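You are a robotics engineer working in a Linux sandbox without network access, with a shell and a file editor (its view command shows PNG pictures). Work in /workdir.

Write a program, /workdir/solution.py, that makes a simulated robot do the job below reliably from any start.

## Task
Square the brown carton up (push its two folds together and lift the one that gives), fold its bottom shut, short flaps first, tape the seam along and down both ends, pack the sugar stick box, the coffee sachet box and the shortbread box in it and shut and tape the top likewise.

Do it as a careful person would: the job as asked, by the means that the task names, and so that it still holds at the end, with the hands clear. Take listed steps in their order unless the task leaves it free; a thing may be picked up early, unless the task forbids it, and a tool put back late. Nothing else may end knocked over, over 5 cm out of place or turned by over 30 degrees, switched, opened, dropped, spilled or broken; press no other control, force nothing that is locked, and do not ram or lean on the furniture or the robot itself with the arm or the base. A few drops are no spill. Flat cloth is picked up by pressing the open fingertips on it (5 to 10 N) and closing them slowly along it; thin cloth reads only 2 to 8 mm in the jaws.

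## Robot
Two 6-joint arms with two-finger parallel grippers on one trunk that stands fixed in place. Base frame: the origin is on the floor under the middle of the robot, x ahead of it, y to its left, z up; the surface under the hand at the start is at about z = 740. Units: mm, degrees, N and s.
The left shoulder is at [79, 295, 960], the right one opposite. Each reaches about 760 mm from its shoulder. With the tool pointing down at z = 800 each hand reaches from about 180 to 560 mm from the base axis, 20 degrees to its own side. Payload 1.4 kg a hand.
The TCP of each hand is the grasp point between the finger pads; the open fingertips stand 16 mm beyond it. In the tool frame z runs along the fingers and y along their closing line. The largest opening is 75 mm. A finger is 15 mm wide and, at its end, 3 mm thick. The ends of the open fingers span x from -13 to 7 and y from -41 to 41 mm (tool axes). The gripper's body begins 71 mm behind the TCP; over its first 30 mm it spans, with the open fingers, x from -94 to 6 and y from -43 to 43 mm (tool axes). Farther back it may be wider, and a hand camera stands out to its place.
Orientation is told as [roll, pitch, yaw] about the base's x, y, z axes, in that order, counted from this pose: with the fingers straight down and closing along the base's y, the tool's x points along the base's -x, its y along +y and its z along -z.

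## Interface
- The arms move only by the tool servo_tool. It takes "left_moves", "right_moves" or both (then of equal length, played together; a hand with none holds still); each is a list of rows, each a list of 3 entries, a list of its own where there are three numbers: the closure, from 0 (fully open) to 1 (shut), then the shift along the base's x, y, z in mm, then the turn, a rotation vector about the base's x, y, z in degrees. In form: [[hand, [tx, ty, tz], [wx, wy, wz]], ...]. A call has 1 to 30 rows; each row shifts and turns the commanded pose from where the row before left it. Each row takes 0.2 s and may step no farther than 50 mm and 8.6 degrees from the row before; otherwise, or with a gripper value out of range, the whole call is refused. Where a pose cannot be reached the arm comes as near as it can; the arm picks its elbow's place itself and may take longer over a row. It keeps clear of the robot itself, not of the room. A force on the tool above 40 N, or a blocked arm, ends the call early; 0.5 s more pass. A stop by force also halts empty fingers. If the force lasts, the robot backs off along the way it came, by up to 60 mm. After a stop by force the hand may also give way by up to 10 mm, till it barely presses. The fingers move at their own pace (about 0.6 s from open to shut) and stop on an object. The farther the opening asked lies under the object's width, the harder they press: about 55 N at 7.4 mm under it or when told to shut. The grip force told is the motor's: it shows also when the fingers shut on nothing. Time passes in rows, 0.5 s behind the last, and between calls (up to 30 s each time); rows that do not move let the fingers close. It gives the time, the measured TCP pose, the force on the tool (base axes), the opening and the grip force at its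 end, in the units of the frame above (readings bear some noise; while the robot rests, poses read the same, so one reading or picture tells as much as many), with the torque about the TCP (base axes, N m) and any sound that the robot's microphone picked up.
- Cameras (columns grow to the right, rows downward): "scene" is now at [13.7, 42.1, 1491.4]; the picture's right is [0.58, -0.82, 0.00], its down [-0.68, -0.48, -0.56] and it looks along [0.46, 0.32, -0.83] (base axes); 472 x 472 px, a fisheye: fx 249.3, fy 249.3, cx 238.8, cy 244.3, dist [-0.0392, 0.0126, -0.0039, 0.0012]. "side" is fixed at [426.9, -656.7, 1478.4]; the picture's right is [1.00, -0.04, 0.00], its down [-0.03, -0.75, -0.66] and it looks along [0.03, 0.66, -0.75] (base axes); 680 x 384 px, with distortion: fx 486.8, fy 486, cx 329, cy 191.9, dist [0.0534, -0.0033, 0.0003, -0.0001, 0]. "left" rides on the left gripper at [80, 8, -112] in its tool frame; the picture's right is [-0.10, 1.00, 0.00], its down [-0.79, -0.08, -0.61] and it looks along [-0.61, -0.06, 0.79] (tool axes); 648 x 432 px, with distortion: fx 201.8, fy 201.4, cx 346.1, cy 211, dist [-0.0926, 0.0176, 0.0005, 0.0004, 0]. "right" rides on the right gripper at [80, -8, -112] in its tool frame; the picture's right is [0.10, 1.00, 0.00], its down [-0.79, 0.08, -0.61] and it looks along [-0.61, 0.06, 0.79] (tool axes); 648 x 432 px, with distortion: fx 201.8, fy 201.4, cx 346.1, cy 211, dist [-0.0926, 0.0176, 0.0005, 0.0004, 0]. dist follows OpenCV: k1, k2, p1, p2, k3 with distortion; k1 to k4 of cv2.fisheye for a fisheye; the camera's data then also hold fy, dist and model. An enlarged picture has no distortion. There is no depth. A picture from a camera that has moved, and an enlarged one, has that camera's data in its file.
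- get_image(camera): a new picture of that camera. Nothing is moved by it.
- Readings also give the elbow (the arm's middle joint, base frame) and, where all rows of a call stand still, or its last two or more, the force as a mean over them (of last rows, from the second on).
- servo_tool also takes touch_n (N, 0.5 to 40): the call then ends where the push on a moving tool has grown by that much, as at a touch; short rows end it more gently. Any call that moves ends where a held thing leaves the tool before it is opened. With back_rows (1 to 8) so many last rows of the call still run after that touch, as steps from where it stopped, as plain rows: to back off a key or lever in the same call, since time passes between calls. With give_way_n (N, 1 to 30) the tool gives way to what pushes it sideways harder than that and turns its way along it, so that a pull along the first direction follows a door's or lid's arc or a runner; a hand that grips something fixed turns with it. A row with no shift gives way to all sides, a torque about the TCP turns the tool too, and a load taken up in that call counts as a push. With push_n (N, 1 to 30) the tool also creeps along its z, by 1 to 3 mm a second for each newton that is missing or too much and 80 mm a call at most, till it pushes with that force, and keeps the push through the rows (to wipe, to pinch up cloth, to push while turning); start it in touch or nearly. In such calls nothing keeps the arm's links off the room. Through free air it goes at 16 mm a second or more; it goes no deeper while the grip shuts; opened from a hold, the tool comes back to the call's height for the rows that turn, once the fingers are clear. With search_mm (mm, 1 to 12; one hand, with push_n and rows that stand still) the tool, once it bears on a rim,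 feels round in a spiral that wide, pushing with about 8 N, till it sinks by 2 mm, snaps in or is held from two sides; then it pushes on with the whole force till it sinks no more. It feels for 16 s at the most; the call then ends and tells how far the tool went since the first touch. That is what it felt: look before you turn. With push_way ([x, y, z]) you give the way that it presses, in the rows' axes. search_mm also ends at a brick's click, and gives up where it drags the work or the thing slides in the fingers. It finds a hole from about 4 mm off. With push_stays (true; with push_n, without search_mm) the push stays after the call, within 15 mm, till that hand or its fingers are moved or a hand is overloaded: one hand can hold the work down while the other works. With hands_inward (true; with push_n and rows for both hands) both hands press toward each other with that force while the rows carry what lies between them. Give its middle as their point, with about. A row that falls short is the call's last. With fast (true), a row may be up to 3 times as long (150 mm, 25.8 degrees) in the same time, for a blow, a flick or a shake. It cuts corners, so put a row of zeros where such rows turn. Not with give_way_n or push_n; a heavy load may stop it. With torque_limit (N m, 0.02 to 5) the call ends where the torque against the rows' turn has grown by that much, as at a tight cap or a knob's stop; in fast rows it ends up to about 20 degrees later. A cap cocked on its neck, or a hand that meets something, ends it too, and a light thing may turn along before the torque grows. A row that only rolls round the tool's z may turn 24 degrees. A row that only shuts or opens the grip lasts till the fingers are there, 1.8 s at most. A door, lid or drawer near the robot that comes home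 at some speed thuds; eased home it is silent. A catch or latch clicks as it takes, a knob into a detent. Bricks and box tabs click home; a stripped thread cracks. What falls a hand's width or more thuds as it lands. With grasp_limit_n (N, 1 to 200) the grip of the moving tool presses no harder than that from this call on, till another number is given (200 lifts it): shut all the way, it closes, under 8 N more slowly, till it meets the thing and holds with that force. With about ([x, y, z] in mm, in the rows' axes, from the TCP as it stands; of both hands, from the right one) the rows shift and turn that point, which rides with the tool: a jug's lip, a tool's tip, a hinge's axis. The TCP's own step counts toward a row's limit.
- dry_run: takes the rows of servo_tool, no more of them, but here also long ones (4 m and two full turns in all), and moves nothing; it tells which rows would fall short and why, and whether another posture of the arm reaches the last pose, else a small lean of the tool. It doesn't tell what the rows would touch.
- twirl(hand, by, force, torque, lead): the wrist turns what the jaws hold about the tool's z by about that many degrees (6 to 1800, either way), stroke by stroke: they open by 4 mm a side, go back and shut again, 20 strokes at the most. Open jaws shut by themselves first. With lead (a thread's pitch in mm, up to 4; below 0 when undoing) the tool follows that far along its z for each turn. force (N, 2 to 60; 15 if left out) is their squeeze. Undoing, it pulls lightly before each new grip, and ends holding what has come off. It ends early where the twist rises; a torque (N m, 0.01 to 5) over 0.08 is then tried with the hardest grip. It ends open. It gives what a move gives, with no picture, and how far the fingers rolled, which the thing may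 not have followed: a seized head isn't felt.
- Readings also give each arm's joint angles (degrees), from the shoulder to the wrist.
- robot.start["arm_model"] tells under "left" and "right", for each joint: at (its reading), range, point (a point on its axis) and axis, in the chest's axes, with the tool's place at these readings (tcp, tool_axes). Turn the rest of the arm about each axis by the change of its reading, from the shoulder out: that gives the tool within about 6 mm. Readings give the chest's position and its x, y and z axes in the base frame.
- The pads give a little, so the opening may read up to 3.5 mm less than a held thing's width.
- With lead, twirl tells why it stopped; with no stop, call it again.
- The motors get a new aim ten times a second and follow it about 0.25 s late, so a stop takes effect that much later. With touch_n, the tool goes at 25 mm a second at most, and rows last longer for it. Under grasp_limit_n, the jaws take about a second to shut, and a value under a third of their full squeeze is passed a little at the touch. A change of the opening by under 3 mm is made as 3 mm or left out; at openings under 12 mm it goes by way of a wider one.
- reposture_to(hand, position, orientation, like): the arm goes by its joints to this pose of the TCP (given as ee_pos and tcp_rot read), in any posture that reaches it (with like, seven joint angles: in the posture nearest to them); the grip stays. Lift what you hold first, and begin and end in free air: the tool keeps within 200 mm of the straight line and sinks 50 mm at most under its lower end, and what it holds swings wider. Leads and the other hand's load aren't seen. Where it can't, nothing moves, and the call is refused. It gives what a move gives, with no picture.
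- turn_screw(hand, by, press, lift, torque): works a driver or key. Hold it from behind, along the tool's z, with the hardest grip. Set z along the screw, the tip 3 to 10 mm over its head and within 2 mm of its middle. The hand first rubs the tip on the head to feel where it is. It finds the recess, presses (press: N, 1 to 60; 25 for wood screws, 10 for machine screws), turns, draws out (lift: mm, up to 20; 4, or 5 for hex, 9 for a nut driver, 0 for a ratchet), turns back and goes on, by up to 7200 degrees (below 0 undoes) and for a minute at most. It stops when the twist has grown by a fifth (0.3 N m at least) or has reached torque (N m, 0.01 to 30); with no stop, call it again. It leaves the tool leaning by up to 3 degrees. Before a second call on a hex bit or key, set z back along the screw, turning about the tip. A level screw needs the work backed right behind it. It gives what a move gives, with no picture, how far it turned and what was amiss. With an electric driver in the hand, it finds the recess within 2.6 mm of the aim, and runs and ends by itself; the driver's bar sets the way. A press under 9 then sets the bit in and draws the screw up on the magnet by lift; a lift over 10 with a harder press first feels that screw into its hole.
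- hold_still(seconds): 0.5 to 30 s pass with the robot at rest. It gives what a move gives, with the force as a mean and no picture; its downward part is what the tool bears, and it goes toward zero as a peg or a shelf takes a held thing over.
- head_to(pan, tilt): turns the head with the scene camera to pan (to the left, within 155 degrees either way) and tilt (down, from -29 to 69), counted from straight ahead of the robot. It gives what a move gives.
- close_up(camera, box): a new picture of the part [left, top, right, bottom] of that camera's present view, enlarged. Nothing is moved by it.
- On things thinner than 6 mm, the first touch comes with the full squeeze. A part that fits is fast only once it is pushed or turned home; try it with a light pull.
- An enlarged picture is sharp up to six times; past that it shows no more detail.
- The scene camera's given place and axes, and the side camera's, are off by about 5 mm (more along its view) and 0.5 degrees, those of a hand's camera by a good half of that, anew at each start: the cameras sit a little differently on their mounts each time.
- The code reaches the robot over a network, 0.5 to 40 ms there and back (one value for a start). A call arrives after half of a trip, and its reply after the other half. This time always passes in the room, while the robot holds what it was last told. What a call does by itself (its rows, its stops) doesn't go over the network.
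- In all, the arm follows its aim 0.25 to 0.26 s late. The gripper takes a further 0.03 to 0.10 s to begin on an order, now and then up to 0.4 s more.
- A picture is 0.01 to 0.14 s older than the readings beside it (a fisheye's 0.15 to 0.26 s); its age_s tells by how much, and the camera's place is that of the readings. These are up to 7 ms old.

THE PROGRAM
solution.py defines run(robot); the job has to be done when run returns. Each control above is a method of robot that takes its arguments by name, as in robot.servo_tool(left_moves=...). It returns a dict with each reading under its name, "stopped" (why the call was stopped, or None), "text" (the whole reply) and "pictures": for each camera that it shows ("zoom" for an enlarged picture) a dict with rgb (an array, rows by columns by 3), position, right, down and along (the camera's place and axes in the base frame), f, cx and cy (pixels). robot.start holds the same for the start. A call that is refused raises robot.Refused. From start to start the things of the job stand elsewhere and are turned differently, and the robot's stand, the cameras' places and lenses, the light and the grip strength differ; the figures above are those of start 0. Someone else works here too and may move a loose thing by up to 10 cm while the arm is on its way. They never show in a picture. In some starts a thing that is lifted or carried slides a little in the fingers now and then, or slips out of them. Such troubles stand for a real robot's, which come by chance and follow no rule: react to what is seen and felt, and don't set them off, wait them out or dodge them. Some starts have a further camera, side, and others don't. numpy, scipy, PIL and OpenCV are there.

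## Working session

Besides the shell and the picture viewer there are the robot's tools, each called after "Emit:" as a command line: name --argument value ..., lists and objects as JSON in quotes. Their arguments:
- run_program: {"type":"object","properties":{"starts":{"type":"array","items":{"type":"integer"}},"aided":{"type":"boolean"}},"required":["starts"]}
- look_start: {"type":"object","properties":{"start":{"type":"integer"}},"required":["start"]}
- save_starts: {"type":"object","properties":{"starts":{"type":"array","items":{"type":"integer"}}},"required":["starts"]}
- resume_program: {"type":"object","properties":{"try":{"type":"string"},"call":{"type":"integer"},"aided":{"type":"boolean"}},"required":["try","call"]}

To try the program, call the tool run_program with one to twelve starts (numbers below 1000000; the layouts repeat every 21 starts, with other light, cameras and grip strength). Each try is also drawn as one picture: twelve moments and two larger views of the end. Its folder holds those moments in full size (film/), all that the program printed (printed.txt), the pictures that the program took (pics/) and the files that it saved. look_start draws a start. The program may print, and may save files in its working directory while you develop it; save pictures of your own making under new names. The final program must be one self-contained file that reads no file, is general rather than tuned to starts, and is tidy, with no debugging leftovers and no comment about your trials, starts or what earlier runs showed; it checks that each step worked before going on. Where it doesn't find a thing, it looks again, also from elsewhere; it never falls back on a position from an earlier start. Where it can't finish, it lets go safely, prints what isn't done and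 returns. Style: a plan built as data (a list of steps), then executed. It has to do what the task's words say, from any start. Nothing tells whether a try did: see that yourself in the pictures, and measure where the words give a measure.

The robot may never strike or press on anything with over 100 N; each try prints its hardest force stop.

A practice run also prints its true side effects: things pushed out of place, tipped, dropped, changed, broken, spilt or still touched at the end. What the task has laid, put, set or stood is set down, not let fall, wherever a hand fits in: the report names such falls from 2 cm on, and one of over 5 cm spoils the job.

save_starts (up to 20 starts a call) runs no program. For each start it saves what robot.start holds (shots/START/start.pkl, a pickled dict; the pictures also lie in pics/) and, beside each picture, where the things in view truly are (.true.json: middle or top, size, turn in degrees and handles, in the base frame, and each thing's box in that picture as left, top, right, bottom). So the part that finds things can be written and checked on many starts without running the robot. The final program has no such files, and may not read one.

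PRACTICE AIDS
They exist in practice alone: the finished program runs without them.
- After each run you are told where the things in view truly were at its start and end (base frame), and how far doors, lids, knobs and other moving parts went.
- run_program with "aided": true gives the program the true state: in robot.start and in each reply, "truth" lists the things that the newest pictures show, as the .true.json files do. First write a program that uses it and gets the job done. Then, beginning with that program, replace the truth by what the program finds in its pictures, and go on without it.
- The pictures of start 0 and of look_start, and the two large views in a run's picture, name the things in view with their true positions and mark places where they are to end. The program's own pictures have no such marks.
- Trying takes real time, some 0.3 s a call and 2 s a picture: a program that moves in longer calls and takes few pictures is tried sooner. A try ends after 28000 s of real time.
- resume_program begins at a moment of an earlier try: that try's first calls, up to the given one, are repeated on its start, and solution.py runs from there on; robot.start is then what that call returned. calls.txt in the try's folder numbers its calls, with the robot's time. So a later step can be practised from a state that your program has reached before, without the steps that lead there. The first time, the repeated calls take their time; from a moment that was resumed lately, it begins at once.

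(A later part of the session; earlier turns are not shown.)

```bash
cd /workdir && sed -n 560,782p src/e_job.py; cat src/f_run.py; cat src/c_things.py
```

```text
            c, s = cos_sin(angle)
            return hinge + WIDTH * (a * c + Z * s)

        def squeeze(angle):
            return np.interp(angle, (15, 30, 45, 60, 90), (21, 14, 9, 5.5, 2.5))

        def raising(angle):
            axes = rot(a, np.interp(angle, (30, 90), (0, 26))) @ R
            return placed(fold(angle) + 2 * Z, axes, spot).pushing(unit(stop - fold(angle)) * squeeze(angle), spot)

        def raise_fold(angles):
            self.move({left: [backing.pushing(0.7 * squeeze(angle) * a - min(14, 4 + squeeze(angle)) * Z) for angle in angles],
                       right: [raising(angle) for angle in angles]}, step=12)

        def creasing(angle, share, down, side):
            axes = rot(a, 26 + 6 * share) @ rot(away, -41 * share + max(0, angle - 90) / 4) @ R
            contact = spot + share * np.array([0, 1, -6])
            place = fold(angle) + BOARD * cos_sin(angle)[1] * a + 2 * Z
            return placed(place, axes, contact).pushing(-side * cos_sin(angle)[1] * a - down * Z, contact)

        raise_fold(range(15, 46, 3))
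        if (self.body.measured(right).p - right.pose.p) @ a > 16:
            self.go(right, *[placed(fold(angle) + 25 * a, R, spot) for angle in (45, 30, 15, 5)], step=12)
            raise Trouble('the fold did not give')
        raise_fold(range(50, 91, 5))
        self.go(right, *[creasing(90, k, 2 + 6 * k * k, 2.5) for k in np.linspace(.1, 1, 10)], step=10)
        self.go(left, backing.shifted(10 * Z - 12 * a), backing.shifted(100 * Z - 60 * a), step=15)
        self.carton = replace(carton, corner=135.0).standing_at(stop + (LENGTH / 2 - 60) * a)
        self.park(left)
        self.go(right, *[creasing(angle, 1, 8, 2.5) for angle in np.linspace(90, 140, 10)], step=10)
        self.body.wait(20)
        self.go(right, *[creasing(angle, 1, 3.5, 1) for angle in np.linspace(140, 95, 8)], step=10)
        self.go(right, right.pose.relaxed().shifted(40 * a + 50 * Z), step=12)
        self.carton = replace(carton, corner=92.0).standing_at(stop + LENGTH / 2 * a)
        self.park(right)
        if not 72 < self.see_carton().corner < 112:
            raise Trouble('the carton does not stay square')

    def lay_down(self):
        """Carry the taped carton between two fingertips and lay it with its open end toward the robot.

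        Squeezed off its middle, a carton that stands with its shut end up swings over as it is lifted."""
        def squeezing(point, yaw, force=0.0, gap=0.0):
            poses = {}
            for arm, R in ((self.left, tilted(-70, 50, 30)), (self.right, tilted(*lookup(yaw, [(-80, 60, 45), (-47, 64, 57), (-33, 74, 57)]), 72))):
                inward = -arm.sign * toward(yaw)
                wall = point - (LENGTH / 2 + BOARD + gap) * inward
                poses[arm] = touching(wall, inward, arm.eased(placed(wall, R), TIP).R).pushing(force * (inward + Z / 15))
            return poses

        def spot(carton):
            return carton.at(0, 50, 15) if carton.tip else carton.at(0, -50, -15)

        for _ in range(3):
            carton = self.see_carton()
            if carton.near(self.place('lying'), 40, 10) if carton.tip else not carton.flaps['back']:
                return
            carton = self.approach(self.see_carton, lambda carton: squeezing(spot(carton), carton.yaw, 0, 40))
            goal = carton.tumbled()[0] if carton.flaps['back'] else carton
            goal = goal.between(self.place('lying'), 1)
            start, end, away = spot(carton), spot(goal), np.cross(Z, goal.a)
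            # share of the way, and how far above and short of the straight line
            stages = [(0, 20, 0), (1, 20, 0)] if carton.tip else [(0, 53, -5), (.3, 73, 3), (1, 62, 35), (1, 47, 25)]
            self.together([squeezing(start, carton.yaw, 0, 4), squeezing(start, carton.yaw, 10)], step=8)
            self.together([squeezing(start + (end - start) * share + above * Z - short * away, carton.between(goal, share).yaw, 10)
                           for share, above, short in stages + [(1, -3, 0)]], step=6)
            self.together([squeezing(end, goal.yaw), squeezing(end + 10 * Z, goal.yaw, 0, 40)], step=8)
            self.carton = goal
            self.park()
        raise Trouble('the carton does not come to lie in its place')

    def hook_flap(self):
        """Raise the lying carton's upper flap on one finger until the jaws can shut on it; gives the carton then."""
        left, hooked = self.left, 20.0 if self.carton.floored else 35.0

        def tipped(carton, by):
            """The carton tipped about its far edge, and drawn a little nearer."""
            c, s = cos_sin(by)
            shift = np.cross(Z, carton.a) * (carton.foot * (1 - c) + (WIDTH / 2 + BOARD) * s - by / 2)
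            return replace(carton, tip=90 - by).standing_at(carton.centre + shift)

        def under(carton, by):
            R = by_handle(tipped(carton, hooked)).R
            return Pose(by_handle(tipped(carton, by)).p + np.interp(by, (0, hooked), (-12, JAWS / 2 - 4)) * R[:, 1], R, OPEN)

        carton = self.approach(self.see_carton, lambda carton: {left: under(carton, 0).backed(70)})
        self.go(left, under(carton, 0).backed(65), *[under(carton, by) for by in np.linspace(0, hooked, 5)], step=14)
        pose = by_handle(tipped(carton, hooked))
        self.shut_on_flap(left, *[pose.shifted((1 - k) * (JAWS / 2 - 4) * pose.R[:, 1]).gripping(k) for k in np.linspace(.15, 1, 7)])
        return tipped(carton, hooked)

    def take_handle(self):
        """Take the back flap. That of a lying carton is come at from a little above, which keeps the hand off the robot's shelf."""
        carton = self.approach(self.see_carton, lambda carton: {self.left: by_handle(carton, -carton.tip / 9).backed(75).gripping(OPEN)})
        self.take_flap(self.left, by_handle(carton))
        return carton

    def stand_up(self):
        """Take the lying carton by its upper flap and stand it with that end up."""
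        left, pose = self.left, by_handle(self.see_carton())
        start = self.take_handle() if min(left.margin(pose), left.margin(pose.backed(75))) > 7 else self.hook_flap()
        end = start.between(self.place('packing' if start.floored else 'folding'), 1)
        path = [by_handle(start.between(end, k)).shifted(22 * min(1, 4 * k) * Z).pushing(1.2 * Z) for k in np.linspace(0, 1, 9)[1:]]
        self.go(left, *path, step=20, turn=4)
        self.go(left, by_handle(end), step=8)
        self.leave_flap(left)
        self.carton = end
        self.park()
        if self.see_carton().tip:
            raise Trouble('the carton does not stand')

    def within_reach(self, gun):
        """The gun, turned a little about its grip if the right hand needs that; the shutting jaws turn it so."""
        most = np.clip(wrapped(heading(gun_grasp(gun, DOWN).p - self.right.base) - heading(gun.axes[:, 0])), -15, 15)
        return face_up(gun, min(np.linspace(0, most, 4), key=lambda turn:
                                min(self.right.closest(gun_grasp(face_up(gun, turn), FROM_BEHIND))[1], 22) + abs(turn) / 5))

    def carrying(self, gun, goal):
        """The hold by which the right hand gets the gun nearest to a goal in one go, and the places on its way; None if it cannot take it."""
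        right, others, options = self.right, self.others(gun), []
        start, end = np.array(place_of(self.within_reach(gun))), np.array(place_of(goal))
        need, turn = min(gun_room(face_up(gun), others), gun_room(goal, others), 8) - 6, wrapped(end[2] - start[2])
        for hold, haste, turn in product(GUN_HOLDS, (1, 3), (turn, turn - np.copysign(360, turn))):
            way, places, strain = np.r_[(end - start)[:2], turn], [], 0.0
            for share in np.minimum(np.outer(np.linspace(0, 1, 13), (haste, haste, 1)), 1):
                place = on_table(*(start + share * way), GUN_SIZE)
                q, miss = right.closest(gun_grasp(place, hold))
                if miss > 16 or gun_room(place, others) < need or right.gaps([q], HALF, others).min() < -5:
                    break
                places, strain = places + [place], max(strain, miss)
                if len(places) > 2:
                    options.append((abs((1 - share) * way) @ (.3, .3, 1) + strain + abs(turn) / 100, hold, places))
        return min(options, key=lambda option: option[0])[1:] if options else None

    def carry_gun(self, see, goal):
        right = self.right

        def plan(gun):
            hold_and_places = self.carrying(gun, goal)
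            if hold_and_places is None:
                raise Trouble('the tape gun cannot be taken where it is')
            return hold_and_places

        def waiting(gun):
            hold, places = plan(gun)
            return {right: right.eased(gun_grasp(places[0], hold).backed(80).gripping(OPEN), spare=3)}

        hold, places = plan(self.approach(see, waiting))
        self.take_gun(places[0], hold)
        self.go(right, *[right.bearing(gun_grasp(spot, hold).shifted(15 * Z)) for spot in places[::2] + places[-1:]], turn=5)
        self.leave_gun(places[-1])

    def drag_gun(self, gun, ways):
        """Draw the top of the gun's roll by a fingertip, the first of some ways that is clear: that tows the gun, or tips it off its edge."""
        right, top = self.right, (gun.centre + gun.axes @ GUN_ROLL) * [1, 1, 2] - TABLE * Z
        way = max(ways, key=lambda way: min(gun_room(replace(gun, centre=gun.centre + 70 * way), self.others(gun)), 10))
        self.travel(right, dragging(right, top + 60 * Z))
        top = top + self.settle(right, dragging(right, top + 30 * Z)) * [1, 1, 0]
        self.go(right, dragging(right, top + 8 * Z), dragging(right, top, -6 * Z), dragging(right, top + 90 * way, 4 * way - 6 * Z),
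                dragging(right, top + 90 * way + 60 * Z), step=10)

    def turn_gun_over(self, gun):
        """Lift the gun loosely by the end of its handle, so that it swings nose down, and lay it back on its other side."""
        right, end, yaw = self.right, gun.centre + gun.axes @ (GUN_HANDLE - 40 * X), heading(-gun.axes[:, 0])
        grasp = Pose(end, tilted(yaw, 18))
        # how far the hand is beyond and above that end, and how far it is tilted
        stages = [(0, 140, 25), (0, 270, 40), (0, 270, 62), (-35, 248, 58), (-100, 225, 55), (-160, 186, 52), (-205, 134, 50), (-232, 70, 47), (-240, 0, 47)]
        self.travel(right, grasp.backed(80).gripping(OPEN))
        self.go(right, grasp.gripping(OPEN), grasp, grasp_limit_n=20)
        self.go(right, *[Pose(end + beyond * toward(yaw) + above * Z, tilted(yaw, tilt)).pushing(2.5 * Z) for beyond, above, tilt in stages], step=12, turn=4)
        pose = right.pose.relaxed()
        self.go(right, pose, *[pose.gripping(.2)] * 2, pose.gripping(.2).shifted(80 * Z))

    def move_gun(self, place):
        """Bring the gun to a place, unless it is there. One that has fallen is first got within reach and face up."""
        stand = self.gun_stand()
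        for _ in range(9):
            gun = self.see_gun()
            face, toward_stand = round(gun.axes[2, 2]), heading(stand.centre - gun.centre)
            goals = (self.within_reach(place), place) if face > 0 else [replace(stand, axes=rot(Z, 185))]
            if face == 0:
                self.drag_gun(gun, [-gun.axes[:, 2], gun.axes[:, 2]])
            elif any(close_to(gun_grasp(face_up(gun), DOWN), gun_grasp(goal, DOWN), 22, 12) for goal in goals):
                if face > 0:
                    return
                self.turn_gun_over(gun)
            elif self.carrying(gun, goals[0]):
                self.carry_gun(self.see_gun if face > 0 else lambda: gun, goals[0])
            else:
                self.drag_gun(gun, [toward(toward_stand + aside) for aside in (0, 30, -30, 60, -60)])
            self.park()
        raise Trouble('the tape gun does not come to its place')

    def take_gun(self, gun, hold):
        right, pose = self.right, gun_grasp(gun, hold)
        self.go(right, pose.backed(70).gripping(OPEN), pose.gripping(OPEN))
        self.go(right, pose.gripping(HALF), pose, grasp_limit_n=200)
        if not 17 < self.body.opening(right) < 28:
            raise Trouble('the right hand has not got the gun')
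        right.load = np.c_[in_hand(GUN_BALLS[:, :3], hold), GUN_BALLS[:, 3]]
        right.weight, right.mass_centre, self.gun = GUN_WEIGHT, in_hand(GUN_MASS, hold), None
        self.gun_hold = hold

    def leave_gun(self, place):
        right, pose = self.right, gun_grasp(place, self.gun_hold)
        self.go(right, right.bearing(pose.shifted(15 * Z)), pose.shifted(Z), step=15)
        self.go(right, *[pose.gripping(.2)] * 2, right.eased(pose.gripping(.2).shifted(80 * Z)))
        right.unload()
        self.gun = place

    def gun_stand(self):
        x, y, yaw = self.spot('gun')
        return on_table(max(x, self.room.front + 145), y, yaw, GUN_SIZE)

    def lay_gun_aside(self):
        """Move the gun to the right if it lies where the carton is to be squared up."""
        place, gun = self.squaring_place(), self.see_gun()
        space = on_table(place.x, place.y, place.yaw, (500, 290, 100))
        while space.distance(np.concatenate(gun_outline(gun.centre, gun.axes))).min() <= 0:
            gun = replace(gun, centre=gun.centre + 30 * place.a)
        self.move_gun(gun)

    def lay_gun_ready(self):
TRIES = 5


def run(robot):
    job, steps, troubles = Job(robot), list(PLAN), Counter()
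    while steps:
        step = steps[0]
        try:
            step.action(job)
            del steps[0]
        except Trouble as trouble:
            print(f'Could not {step.name}: {trouble}.')
            job.let_go()
            troubles[step] += 1
            if troubles[step] == TRIES:
                print('Not done:', ', '.join(step.name for step in dict.fromkeys(steps)) + '.')
                return
            steps[:0] = step.lead_up
    print('The carton is packed and taped.')


# ---------------------------------------------------------------- the goods and the tape gun

GOODS = {'sugar stick box': (125, 52, 36), 'coffee sachet box': (115, 54, 40), 'shortbread box': (135, 50, 34)}
GOODS_WEIGHT = 2.2
GUN_SIZE = np.array([307, 125, 58.0])
GUN_HANDLE, GUN_GRIP, GUN_ROLL, GUN_ROLLER, GUN_MASS = np.array([[-88, -19, 0], [-45, -19, 0], [37, 9.5, 0], [141.5, -50.5, 0], [30, 0, -3]])
GUN_WEIGHT, ROLL_RADIUS, ROLLER_RADIUS = 4.0, 53.0, 12.0
GUN_BALLS = np.array([(37 + 26 * c, 9.5 + 26 * s, 0, 32) for c, s in map(cos_sin, range(0, 360, 60))]
                     + [(u, -19, 0, 17) for u in (-138, -108, -78)] + [(130, -40, 0, 28), (100, -30, 0, 30)])
FROM_BEHIND = rot(Y, -47) @ DOWN
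FROM_AHEAD = rot(Y, -15) @ pointing(-Z, X)
GUN_HOLDS = FROM_BEHIND, rot(Y, -20) @ DOWN, FROM_AHEAD, rot(Y, 18) @ pointing(-Z, X)


def on_table(x, y, yaw, size):
    return Box(np.array([x, y, TABLE + size[2] / 2]), rot(Z, yaw), np.array(size, float))


def easel(x, y, yaw, depth=0):
    """The instruction sheet, which leans back from the middle of its lower edge, with some depth of its stand."""
    axes, size = rot(Z, yaw) @ rot(Y, -60), np.array([297, 420, depth])
    return Box(np.array([x, y, TABLE]) + axes @ (size * [.5, 0, -.5]), axes, size)


def place_of(box):
    return [*box.centre[:2], heading(box.axes[:, 0])]


def resting_gun(bank, x, y, yaw, spin=0.0):
    """The gun with its roll at a place: face up (bank 0), face down (180), or on edge (90) and spun about the roll."""
    axes = rot(Z, yaw) @ rot(X, bank) @ rot(Z, spin)
    return Box(np.array([x, y, TABLE + (ROLL_RADIUS if bank == 90 else GUN_SIZE[2] / 2)]) - axes @ GUN_ROLL, axes, GUN_SIZE)


def drum(middle, radius, faces=(-24, 28)):
    return np.array([middle + [radius * c, radius * s, w] for c, s in map(cos_sin, range(0, 360, 18)) for w in faces])


GUN_PARTS = [drum(GUN_ROLL, ROLL_RADIUS), np.r_[drum(GUN_ROLLER, ROLLER_RADIUS), drum(np.array([48, -42, 0]), 1)],
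             Box(GUN_HANDLE, np.eye(3), np.array([130, 20, 28])).points()]
GUN_FACE = [drum(GUN_ROLL, 33, [28])]
GUN_BACK = [drum(GUN_ROLL, 33, [-24]), np.array([(u, v, -28) for u, v in ((-37, 17), (59, 27), (138, -41), (131, -51), (-37, -40))])]


def gun_outline(centre, axes, eye=None):
    """The roll, the tape from it round the roller, and the handle; seen from a place, also the roll's core and the plate, if it shows."""
    side = [] if eye is None else GUN_FACE if (eye - centre) @ axes[:, 2] > 0 else GUN_BACK
    return [centre + part @ axes.T for part in GUN_PARTS + side]


def face_up(gun, turn=0.0):
    """The gun as it would lie face up with its grip where it is, turned about that. Face down, the plate bars the usual grip."""
    axes, grip = rot(Z, heading(gun.axes[:, 0]) + turn), GUN_GRIP if gun.axes[2, 2] > 0 else GUN_HANDLE
    return Box(gun.centre + gun.axes @ grip - axes @ GUN_GRIP, axes, gun.size)


def gun_grasp(gun, hold):
    return Pose(gun.centre + gun.axes @ GUN_GRIP, gun.axes @ hold)


def gun_room(gun, boxes):
    """How far the gun keeps from some boxes."""
    balls = gun.centre + GUN_BALLS[:, :3] @ gun.axes.T
    return min((box.distance(balls) - GUN_BALLS[:, 3]).min() for box in boxes)


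def in_hand(points, hold):
    """Points of the gun in the axes of the hand that holds it."""
    return (points - GUN_GRIP) @ hold


def hanging(draw, lean):
    """The gun's axes, roller down, with its handle leaning toward the way it is drawn."""
    c, s = cos_sin(lean)
    u, v = -Z * c - draw * s, Z * s - draw * c
    return np.c_[u, v, np.cross(u, v)]
```

```bash
cd /workdir && cat src/d_eyes.py
```

```text
# ---------------------------------------------------------------- seeing

# log(red / green) and log(green / blue) of each material, less those of the table's wood
COLOURS = {'wood': (0, 0), 'card': (.08, .09), 'grey': (-.12, -.23), 'blue': (-.5, -.62), 'green': (-.55, .13),
           'red': (.65, -.13), 'orange': (.27, .52)}
GOODS_COLOURS = dict(zip(GOODS, ('blue', 'red', 'green')))
WHOLE_TABLE = on_table(530, -70, 0, (620, 1250, 10))
GOODS_SIDE = on_table(520, 150, 0, (660, 900, 60))
SHELF_EDGES = (-77.5, 163.5), 432.0, 857.0
TURNS = range(-180, 180, 15)


def climb(score, start, steps, rounds=200):
    """The parameters near a start at which a score is highest, and that score."""
    simplex = np.asarray(start, float) + np.r_[np.zeros((1, len(steps))), np.diag(steps)]
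    best = minimize(lambda p: -score(p), start, method='Nelder-Mead',
                    options=dict(initial_simplex=simplex, xatol=.25, fatol=np.inf, maxfev=rounds))
    return best.x, -best.fun


def prevailing(colours):
    """The mean tone of the densest half of some colours, and their median light."""
    middle = np.median(colours, 0)
    for _ in range(5):
        middle[:2] = colours[np.argsort((colours - middle) ** 2 @ [1, 1, .02])[:len(colours) // 2], :2].mean(0)
    return middle


@dataclass
class Room:
    front: float
    left: float
    fixtures: list


class View:
    """An enlarged picture of the head camera, and the material that each of its pixels shows."""

    def __init__(self, picture, mount, wood=None, balls=()):
        self.given = picture['position'], np.c_[picture['right'], picture['down'], picture['along']]
        self.middle, self.focal = np.array([picture['cx'], picture['cy']]), picture['f']
        red, green, blue = cv2.split(np.log(cv2.GaussianBlur(picture['rgb'].astype(np.float32), (0, 0), 1.1) + 3))
        self.light, self.tone = green, np.dstack([red - green, green - blue])
        self.wood, self.balls = wood, balls
        self.remount(mount)

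    def remount(self, mount):
        """Allow for the camera's shift and turn on its mount."""
        position, axes = self.given
        self.position, self.axes = position + axes @ mount[:3], axes @ turned(mount[3:])

    def ride(self, hand, error):
        """Allow for the error of the hand that the camera rides on."""
        (position, axes), turn = self.given, turned(error[3:])
        self.position, self.axes = hand.p + error[:3] + turn @ (position - hand.p), turn @ axes
        return self

    def colours(self, solids):
        return np.dstack([self.tone, self.light])[self.cover(solids) > 0].astype(float)

    def pixels(self, points):
        local = (points - self.position) @ self.axes
        return self.middle + self.focal * local[..., :2] / local[..., 2:]

    def ahead(self, solids):
        """What lies of some solids before the camera."""
        parts = [solid[(solid - self.position) @ self.axes[:, 2] > 40] for solid in solids]
        return [part for part in parts if len(part)]

    def at_height(self, pixels, z):
        rays = np.insert((pixels - self.middle) / self.focal, 2, 1, -1) @ self.axes.T
        return self.position + rays * (z - self.position[2]) / rays[..., 2:]

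    def sample(self, image, points):
        return cv2.remap(image.astype(np.float32), self.pixels(points).astype(np.float32), None, cv2.INTER_LINEAR)

    def cover(self, solids):
        """The pixels that convex solids, each given by its corners, take up."""
        mask = np.zeros(self.light.shape, np.uint8)
        for solid in solids:
            cv2.fillConvexPoly(mask, cv2.convexHull((self.pixels(solid) * 16).astype(np.int32)), 1, shift=4)
        return mask

    @cached_property
    def material(self):
        return np.argmin([((self.tone - self.wood[:2] - colour) ** 2).sum(2) for colour in COLOURS.values()], 0)

    def shows(self, *materials):
        return np.isin(self.material, [list(COLOURS).index(name) for name in materials])

    def dark(self):
        return self.shows('grey', 'wood') & (self.light < self.wood[2] - .55)

    def white(self):
        return self.shows('grey') & (self.light > self.wood[2] - .1) & ~self.hidden

    def paper(self):
        """The pixels that show white paper and the drawings on it."""
        return cv2.morphologyEx(np.uint8(self.white()), cv2.MORPH_CLOSE, np.ones((int(self.focal / 14) | 1,) * 2)) > 0

    @cached_property
    def hidden(self):
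        """The pixels that show the robot's arms."""
        near = np.zeros(self.light.shape, np.uint8)
        for ball in self.balls:
            depth = (ball[:3] - self.position) @ self.axes[:, 2]
            if depth > 40:
                cv2.circle(near, self.pixels(ball[:3]).astype(int), int(1.25 * (ball[3] + 12) * self.focal / depth), 1, -1)
        return cv2.dilate(near & (self.shows('grey') | self.dark()), np.ones((5, 5))) > 0

    def cardness(self):
        """From -1 on wood to 1 on card, which is a little redder for its yellowness."""
        redness = np.clip((self.tone - self.wood[:2]) @ [1, -.45] / .019 - 1, -1, 1)
        redness = np.where(self.light < self.wood[2] - .6, np.maximum(redness, 0), redness)
        return np.select([self.hidden, self.shows('grey'), self.shows('wood', 'card') & ~self.paper()], [0, -1, redness], 0)

    def colouring(self, *materials):
        """1 on these materials and the print on them, 0 on grey and on the arms, and -1 elsewhere."""
        colour = np.array(COLOURS[materials[0]])
        faint = self.shows('wood', 'card', 'orange') & ((self.tone - self.wood[:2]) @ colour > .3 * colour @ colour)
        mask = cv2.morphologyEx(np.uint8(self.shows(*materials) | faint), cv2.MORPH_CLOSE, np.ones((7, 7)))
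        return np.select([mask > 0, self.shows('grey') | self.hidden], [1.0, 0], -1)

    def total(self, evidence, solids):
        mask = self.cover(solids)
        return cv2.mean(evidence, mask)[0] * cv2.countNonZero(mask)

    def patches(self, mask, z, most=3):
        """The middles and headings, at a height, of the largest patches of a mask that lie over the table."""
        mask = cv2.morphologyEx(mask.astype(np.uint8), cv2.MORPH_CLOSE, np.ones((3, 3)))
        outlines = cv2.findContours(cv2.morphologyEx(mask, cv2.MORPH_OPEN, np.ones((5, 5))), cv2.RETR_EXTERNAL, cv2.CHAIN_APPROX_NONE)[0]
        found = []
        for outline in sorted(outlines, key=cv2.contourArea, reverse=True):
            middle, sides, angle = cv2.minAreaRect(self.at_height(outline[:, 0], z)[:, :2].astype(np.float32))
            if WHOLE_TABLE.distance(np.array([*middle, TABLE])) < 60:
                found.append([*middle, angle + 90 * (sides[0] < sides[1])])
        return found[:most]

    def fit(self, worth, outline, starts, steps, guess=None):
        """The parameters at which an outline is worth the most evidence, and that evidence; None if it is too little.

        A guess stands as long as the picture shows nothing against it."""
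        stake = 0 if guess is None else .006 * self.cover(outline(guess)).sum()

        def score(parameters):
            stray = 0 if guess is None else min(np.linalg.norm(np.subtract(parameters, guess) / steps), 6)
            return worth(outline(parameters)) - stake * stray

        tries = [climb(score, start, 2 * np.array(steps), 20 * len(steps)) for start in starts + [guess] if start is not None]
        if not tries:
            return None, 0
        best, total = climb(score, max(tries, key=lambda found: found[1])[0], steps)
        area = self.cover(outline(best)).sum()
        if total > .15 * area:
            return best, total
        if guess is not None and self.total(1.0 * self.hidden, outline(guess)) > .5 * area and score(guess) > -.05 * area:
            return guess, 0
        return None, 0

    def upper_face(self, carton):
        """Whether the carton shows its shaded inside, a wall or tape on top; None if that is hidden."""
        corners = np.concatenate([panel.points() for panel in carton.panels()])
        middle = (corners.max(0) + np.r_[corners.min(0)[:2], corners[:, 2].max()]) / 2
        grid = middle + np.array([[(u, n, 0) for n in range(-65, 66, 5)] for u in range(-100, 101, 10)]) @ rot(Z, carton.yaw).T
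        seen = self.sample(self.shows('card', 'wood', 'orange') & ~self.hidden, grid) > .5
        if seen.mean() < .3:
            return None
        if np.median(self.sample(self.light, grid)[seen]) < self.wood[2] - .38:
            return 'inside'
        redness = self.sample(self.tone[..., 0], grid)
        return 'tape' if np.median(np.median(redness[:, 10:17], 1) - np.median(redness[:, np.r_[-3:3]], 1)) > .08 else 'wall'

    def bare(self, carton, spots):
        """The length that shows no tape, told from spots of the seam 10 mm apart: tape is redder than the card beside it."""
        seam, card = (np.median(self.sample(self.tone[..., 0], np.array([[carton.on_top(u, n, t) for n in across] for u, t in spots])), 1)
                      for across in (range(-10, 11, 2), (-60, -55, -50, 50, 55, 60)))
        print('   tint', (100 * (seam - card)).round())  #D
        return 10 * int((seam < card + .06).sum())

    def hand_error(self, hand, things, guess, reach):
        """A better guess at the error of the hand with this camera, and its covariance.

        It is told from the evidence within some reach of the things' outlines."""
        certainty, pull = np.diag(np.repeat([30.0, 8], 3) ** -2), np.zeros(6)
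        for evidence, solids in things:
            corners, mask = np.concatenate(solids), self.ride(hand, guess).cover(solids)
            rim = np.nonzero(cv2.morphologyEx(mask, cv2.MORPH_GRADIENT, np.ones((3, 3))))
            mask = np.float32(mask) * 2 - 1
            soft, sure, wrong = (cv2.blur(image, (2 * reach + 1,) * 2) for image in (mask, abs(evidence), evidence - abs(evidence) * mask))
            pixels, rise = np.c_[rim[::-1]], np.c_[tuple(cv2.Scharr(soft, -1, *way)[rim] for way in ((1, 0), (0, 1)))] * sure[rim][:, None] / 32
            points = self.at_height(pixels, corners[:, 2].mean())
            slopes = np.array([((self.ride(hand, guess + step).pixels(points) - pixels) * rise).sum(1) for step in np.eye(6)]) * reach / 50
            # a thing's own place is only known so well
            lever, extent = hand.p - corners.mean(0), max(corners.std(0).max(), 20)
            sway = np.r_[np.eye(3, 6), np.c_[np.cross(np.eye(3), lever), np.degrees(np.eye(3))] / extent]
            trusted = np.linalg.solve(np.eye(6) + slopes @ slopes.T @ sway.T @ sway * 2, slopes)
            certainty, pull = certainty + trusted @ slopes.T, pull + trusted @ wrong[rim] * reach / 50
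        return guess - np.linalg.solve(certainty, pull), np.linalg.inv(certainty)


class Eyes:
    """Finds things by laying their outlines over the head camera's pictures."""

    def __init__(self, body):
        self.body, self.mount = body, np.zeros(6)
        self.wide = self.wood = None

    def face(self, pan):
        self.body.call('head_to', pan=pan, tilt=52)
        self.wide = self.body.call('get_image', camera='scene')['pictures']['scene']

    def look(self, points):
        """An enlarged picture that takes in some points."""
        wide = self.wide
        local = (points - wide['position']) @ np.c_[wide['right'], wide['down'], wide['along']]
        flat = local[:, :2] / local[:, 2:]
        corners = (flat.min(0) + flat.max(0)) / 2 + np.array([[-1], [1]]) * max(np.ptp(flat, axis=0).max() / 2, .17)
        off = np.linalg.norm(corners, axis=1, keepdims=True)
        box = np.clip([wide['cx'], wide['cy']] + wide['f'] * corners * np.arctan(off) / off, 0, len(wide['rgb']) - 1)
        picture = self.body.call('close_up', camera='scene', box=box.astype(int).ravel().tolist())['pictures']['zoom']
        return View(picture, self.mount, self.wood, self.body.balls())

    def learn_wood(self):
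        """Take the table's colour, which all other colours are told against."""
        patch = on_table(500, 200, 0, (260, 460, 1)).points()
        self.wood = prevailing(self.look(patch).colours([patch]))

    def calibrate(self):
        """Find how the camera sits on its mount from the edges of the robot's own shelf."""
        (rear, front), half, top = SHELF_EDGES
        sightings = []
        for side in (-1, 1):
            view = self.look(np.array([[x, y * side, top] for x in (rear - 30, front + 30) for y in (80, half + 30)]))
            lengthwise, crosswise = np.outer(np.arange(90, half - 25, 6), side * Y), np.outer(np.arange(rear + 20, front - 15, 3), X)
            for outward, reach, places in ((X, front, lengthwise), (-X, -rear, lengthwise), (side * Y, half, crosswise)):
                lines = places[:, None] + top * Z + (reach + np.arange(-34, 34, .5))[:, None] * outward
                rise = cv2.GaussianBlur(np.gradient(view.sample(view.light + 2 * view.tone[..., 1], lines), axis=1), (5, 3), 0)
                rise = cv2.GaussianBlur(rise, (0, 1), 3)
                peaks = (rise > .022) & (rise == cv2.dilate(rise, np.ones((1, 9))))
                rows, at = np.arange(len(lines)), peaks.argmax(1)
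                plain = at > 10
                sightings.append((view, outward, reach, view.pixels(lines[rows, at][plain])))

        def misfit(mount):
            errors = list(mount / [4, 4, 8, .4, .4, .4])
            for view, outward, reach, pixels in sightings:
                view.remount(mount)
                errors += [np.median(half) / 1.5 for half in np.array_split(view.at_height(pixels, top) @ outward - reach, 2) if len(half) > 5]
            return errors

        self.mount = least_squares(misfit, np.zeros(6), loss='soft_l1', f_scale=2).x

    def hand_view(self, arm):
        """What a hand's camera sees, free of distortion."""
        picture = self.body.call('get_image', camera=arm.side)['pictures'][arm.side]
        lens = np.array([[picture['f'], 0, picture['cx']], [0, picture['fy'], picture['cy']], [0, 0, 1]])
        maps = cv2.initUndistortRectifyMap(lens, np.array(picture['dist']), None, np.array([[300, 0, 420], [0, 300, 300], [0, 0, 1.0]]),
                                           (840, 600), cv2.CV_32F)
        view = View(dict(picture, rgb=cv2.remap(picture['rgb'], *maps, cv2.INTER_CUBIC), f=300, cx=420, cy=300), np.zeros(6))
        hand = self.body.read(arm)
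        return view.ride(hand, arm.error(arm.inverse(hand)))

    @staticmethod
    def calibrate_hand(arm, views, hands, carton, goods, gun):
        """Find an arm's errors from where its camera saw the things lie; gives how well their outlines then fit."""
        spots = on_table(480, 0, 0, (260, 800, 0)).points(16)
        spots = spots[np.min([box.distance(spots) for box in [gun, *goods.values(), *carton.panels()]], 0) > 30, None]
        wood = prevailing(np.concatenate([view.colours(view.ahead(spots)) for view in views]))
        fingers = cv2.dilate(np.uint8(np.percentile([view.light for view in views], 75, 0) < wood[2] - .45), np.ones((7, 7))) > 0
        sights, postures = [], [arm.inverse(hand) for hand in hands]
        for view in views:
            view.wood, view.hidden = wood, fingers
            things = [(view.cardness(), [panel.points(5) for panel in carton.panels()]),
                      (view.colouring('red', 'orange'), gun_outline(gun.centre, gun.axes)),
                      *[(view.colouring(GOODS_COLOURS[name]), [box.points()]) for name, box in goods.items()]]
            sights.append([(np.float32(evidence * ~fingers), view.ahead(solids)) for evidence, solids in things if view.ahead(solids)])
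        for reach in np.repeat([32, 16, 8, 4], 4):
            arm.learn(postures, *zip(*[view.hand_error(hand, things, arm.error(q), reach)
                                       for view, hand, things, q in zip(views, hands, sights, postures)]))
        return np.divide(*np.sum([[view.total(evidence, solids), view.total(abs(evidence), solids)]
                                  for view, things in zip(views, sights) for evidence, solids in things], 0))

    def room(self):
        """The table's front and left edges, and the instruction sheet that stands on it."""
        view = self.look(on_table(560, 50, 0, (760, 1200, 10)).points())

        def extent(start, way, along):
            grid = start + np.arange(0, 300, 4)[:, None, None] * way + along[None]
            wooden = view.shows('wood', 'card') & (view.light > self.wood[2] - .3)
            return start + 4 * way * np.argmax(np.r_[view.sample(wooden, grid).mean(1) < .3, True])

        front = extent(np.array([420, 0, TABLE]), -X, np.outer(np.arange(-400, 400, 10), Y))[0]
        left = extent(np.array([front, 330, TABLE]), Y, np.outer(np.arange(40, 300, 5), X))[1]
        white = cv2.GaussianBlur(np.float32(view.white()), (0, 0), 1)
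        rim = np.array([(-1, k, 0) for k in np.linspace(-1, 1, 30)] + [(-k, side, 0) for k in np.linspace(0, 1, 10) for side in (-1, 1)])

        def contrast(place):
            sheet = easel(*place)
            inside, outside = view.sample(white, sheet.centre + (rim * (sheet.size / 2 + [[[-6]], [[14]]])) @ sheet.axes.T).mean(1)
            return inside - outside

        start = max(product(np.arange(front + 250, front + 700, 12), range(-450, 300, 25), (-14, -7, 0, 7, 14)), key=contrast)
        place, plainness = climb(contrast, start, (8, 12, 3))
        return Room(front, left, [easel(*place, 170)] if plainness > .25 else [])

    def carton(self, guess, anywhere):
        """The carton, which is flat if there is no guess. An open one may have been tipped over or stood up."""
        view = self.look((WHOLE_TABLE if anywhere else on_table(guess.x, guess.y, 0, (480, 480, 180))).points())
        evidence, found = view.cardness(), []
        kinds = [guess, *guess.tumbled()] if guess else [Carton(0, 0, -90, 90, 2)]
        for kind in kinds:
            in_sight = not kind.tip or not view.total(1.0 * view.hidden, [panel.points() for panel in kind.panels()])
            names = ['x', 'y', 'yaw'] + ['corner'] * (kind.corner > 30 and not kind.floored and not kind.flaps['front'] and in_sight)

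            def posed(parameters):
                return replace(kind, **dict(zip(names, map(float, parameters))))

            patches = view.patches(evidence > 0, kind.centre[2], 1)
            if kind.corner < 30:
                starts = [[x, y, wrapped(yaw + 90, 180) - 90] for x, y, yaw in patches]
            else:
                starts = [[x, y, kind.yaw + turn, 90][:len(names)] for x, y, _ in patches for turn in (0, -35, 35)]
            best, total = view.fit(partial(view.total, evidence), lambda p: [panel.points() for panel in posed(p).panels()], starts,
                                   (6, 6, 3, 4)[:len(names)], [getattr(kind, name) for name in names] if kind is guess else None)
            if best is not None:
                face, due = view.upper_face(posed(best)), 'tape' if kind.taped else 'wall' if kind.tip else 'inside'
                found.append((face == due or (face is None and kind is guess), total, posed(best)))
        return max(found, key=lambda option: option[:2])[2] if found else None

    def bare_top(self, carton):
        """How much of the seam, along the top and down the left end, shows no tape."""
        view = self.look(on_table(carton.x, carton.y, carton.yaw, (LENGTH + 40, WIDTH + 40, 2 * (carton.centre[2] - TABLE) + 50)).points())
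        return view.bare(carton, [(u, 0) for u in range(-110, 111, 10)] + [(-LENGTH / 2 - BOARD, -down) for down in range(10, 51, 10)])

    def bare_end(self, carton, arm):
        """How much of the right end, which only a hand's camera can see, shows no tape."""
        return self.hand_view(arm).bare(carton, [(LENGTH / 2 + BOARD, -down) for down in range(12, 43, 10)])

    def shows_inside(self, carton, name):
        """Whether a box is to be seen through the open top of the carton."""
        mouth = Box(carton.at(t=LONG_HINGE + FLAP), carton.axes, np.array([LENGTH, WIDTH, 0]) * .9).points()
        view = self.look(np.r_[mouth, mouth - 100 * Z])
        area = view.cover([on_table(carton.x, carton.y, carton.yaw, (*GOODS[name][:2], 0)).points()]).sum()
        print('   inside', name, round(view.total(1.0 * view.shows(GOODS_COLOURS[name]), [mouth]) / area, 2))  #D
        return view.total(1.0 * view.shows(GOODS_COLOURS[name]), [mouth]) > .15 * area

    def goods(self, guesses, carton, anywhere):
        """The named boxes, lying on the table, if all of them are found. The carton may hide them."""
        view = self.look(GOODS_SIDE.points() if anywhere else
                         np.concatenate([on_table(*box.centre[:2], 0, (340, 340, 40)).points() for box in guesses.values()]))
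        view.hidden |= view.cover([panel.points() for panel in carton.panels()]) > 0
        goods, side = {}, view.cover([GOODS_SIDE.points()])
        for name, guess in guesses.items():
            evidence, size = view.colouring(GOODS_COLOURS[name]) * side, GOODS[name]
            best, _ = view.fit(partial(view.total, evidence), lambda p: [on_table(*p, size).points()],
                               view.patches(evidence > 0, TABLE + size[2] / 2), (3, 3, 4), guess and place_of(guess))
            if best is None:
                return None
            goods[name] = on_table(*best, size)
        return goods

    def gun(self, guess, others, anywhere):
        """The gun, whichever way up it rests on the table. Other things may hide it."""
        view = self.look((WHOLE_TABLE if anywhere else on_table(*guess.centre[:2], 0, (440, 440, 50))).points())
        clear, found = view.cover([box.points() for box in others]) == 0, []
        colour, redness = view.colouring('red', 'orange') * clear, (1.0 * view.shows('red') - view.shows('orange')) * clear
        metal = (.5 * (view.shows('grey') & ~view.hidden) - view.shows('red', 'orange')) * clear - colour - redness
        self.fits = {}  #D
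        # each patch may be the roll or the handle
        marks = [(np.array([x, y, 0]), GUN_ROLL - part) for name, part in (('orange', GUN_ROLL), ('red', GUN_HANDLE))
                 for x, y, _ in view.patches(view.shows(name) & clear, TABLE + 45)]

        def worth(parts):
            return view.total(colour, parts) + view.total(redness, parts[2:]) + view.total(metal, parts[4:])

        for bank, turns in ((0, [TURNS]), (180, [TURNS]), (90, [TURNS, TURNS])):
            def outline(parameters):
                gun = resting_gun(bank, *parameters)
                return gun_outline(gun.centre, gun.axes, view.position)

            starts = []
            for mark, lever in marks:
                options = [[*(mark + resting_gun(bank, 0, 0, *turn).axes @ lever)[:2], *turn] for turn in product(*turns)]
                starts += sorted(options, key=lambda start: -worth(outline(start)))[:2 * len(turns)]
            known = [*(guess.centre + guess.axes @ GUN_ROLL)[:2], heading(guess.axes[:, 0])] if guess and bank == 0 else None
            best, total = view.fit(worth, outline, starts, [4] * (2 + len(turns)), known)
            if best is not None:
                found.append((total, resting_gun(bank, *best)))
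                self.fits[bank] = total, total / view.cover(outline(best)).sum()  #D
                if bank == 0 and total > .65 * view.cover(outline(best)).sum():
                    break
        return max(found, key=lambda option: option[0])[1] if found else None

    def roller(self, hand, point, axes, height):
        """The place of the held gun's roller, known to be at a height, and the gun's axes."""
        view = self.look(np.array([point - 80 * Z, hand.p + 50 * Z]))
        stroke = np.zeros((201, 201), np.uint8)
        half = np.subtract(*view.pixels(np.array([point, point + 40 * Z]))).astype(int)
        cv2.line(stroke, 100 - half, 100 + half, 1)
        # closing along the gun bridges the gleam on the tape
        framed = np.pad(view.colouring('red', 'orange'), 100, constant_values=-1)
        evidence = cv2.morphologyEx(framed, cv2.MORPH_CLOSE, stroke)[100:-100, 100:-100]

        def posed(p):
            return np.array([p[0], p[1], height]), turned(p[2:]) @ axes

        def outline(p):
            place, turned_axes = posed(p)
            return gun_outline(place - turned_axes @ GUN_ROLLER, turned_axes)

        def score(p):
            place, turned_axes = posed(p)
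            stray = (place + turned_axes @ (GUN_GRIP - GUN_ROLLER) - hand.p) @ turned_axes / [10, 4, 8]
            return view.total(evidence, outline(p)) - 40 * (stray @ stray + ((p[2:] / [5, 5, 2]) ** 2).sum())

        best = np.r_[point[:2], 0, 0, 0]
        for step in (8, 4, 2):
            best, total = climb(score, best, step * np.array([1, 1, .4, .4, .4]), 300)
        return posed(best) if total > .25 * view.cover(outline(best)).sum() else None
```

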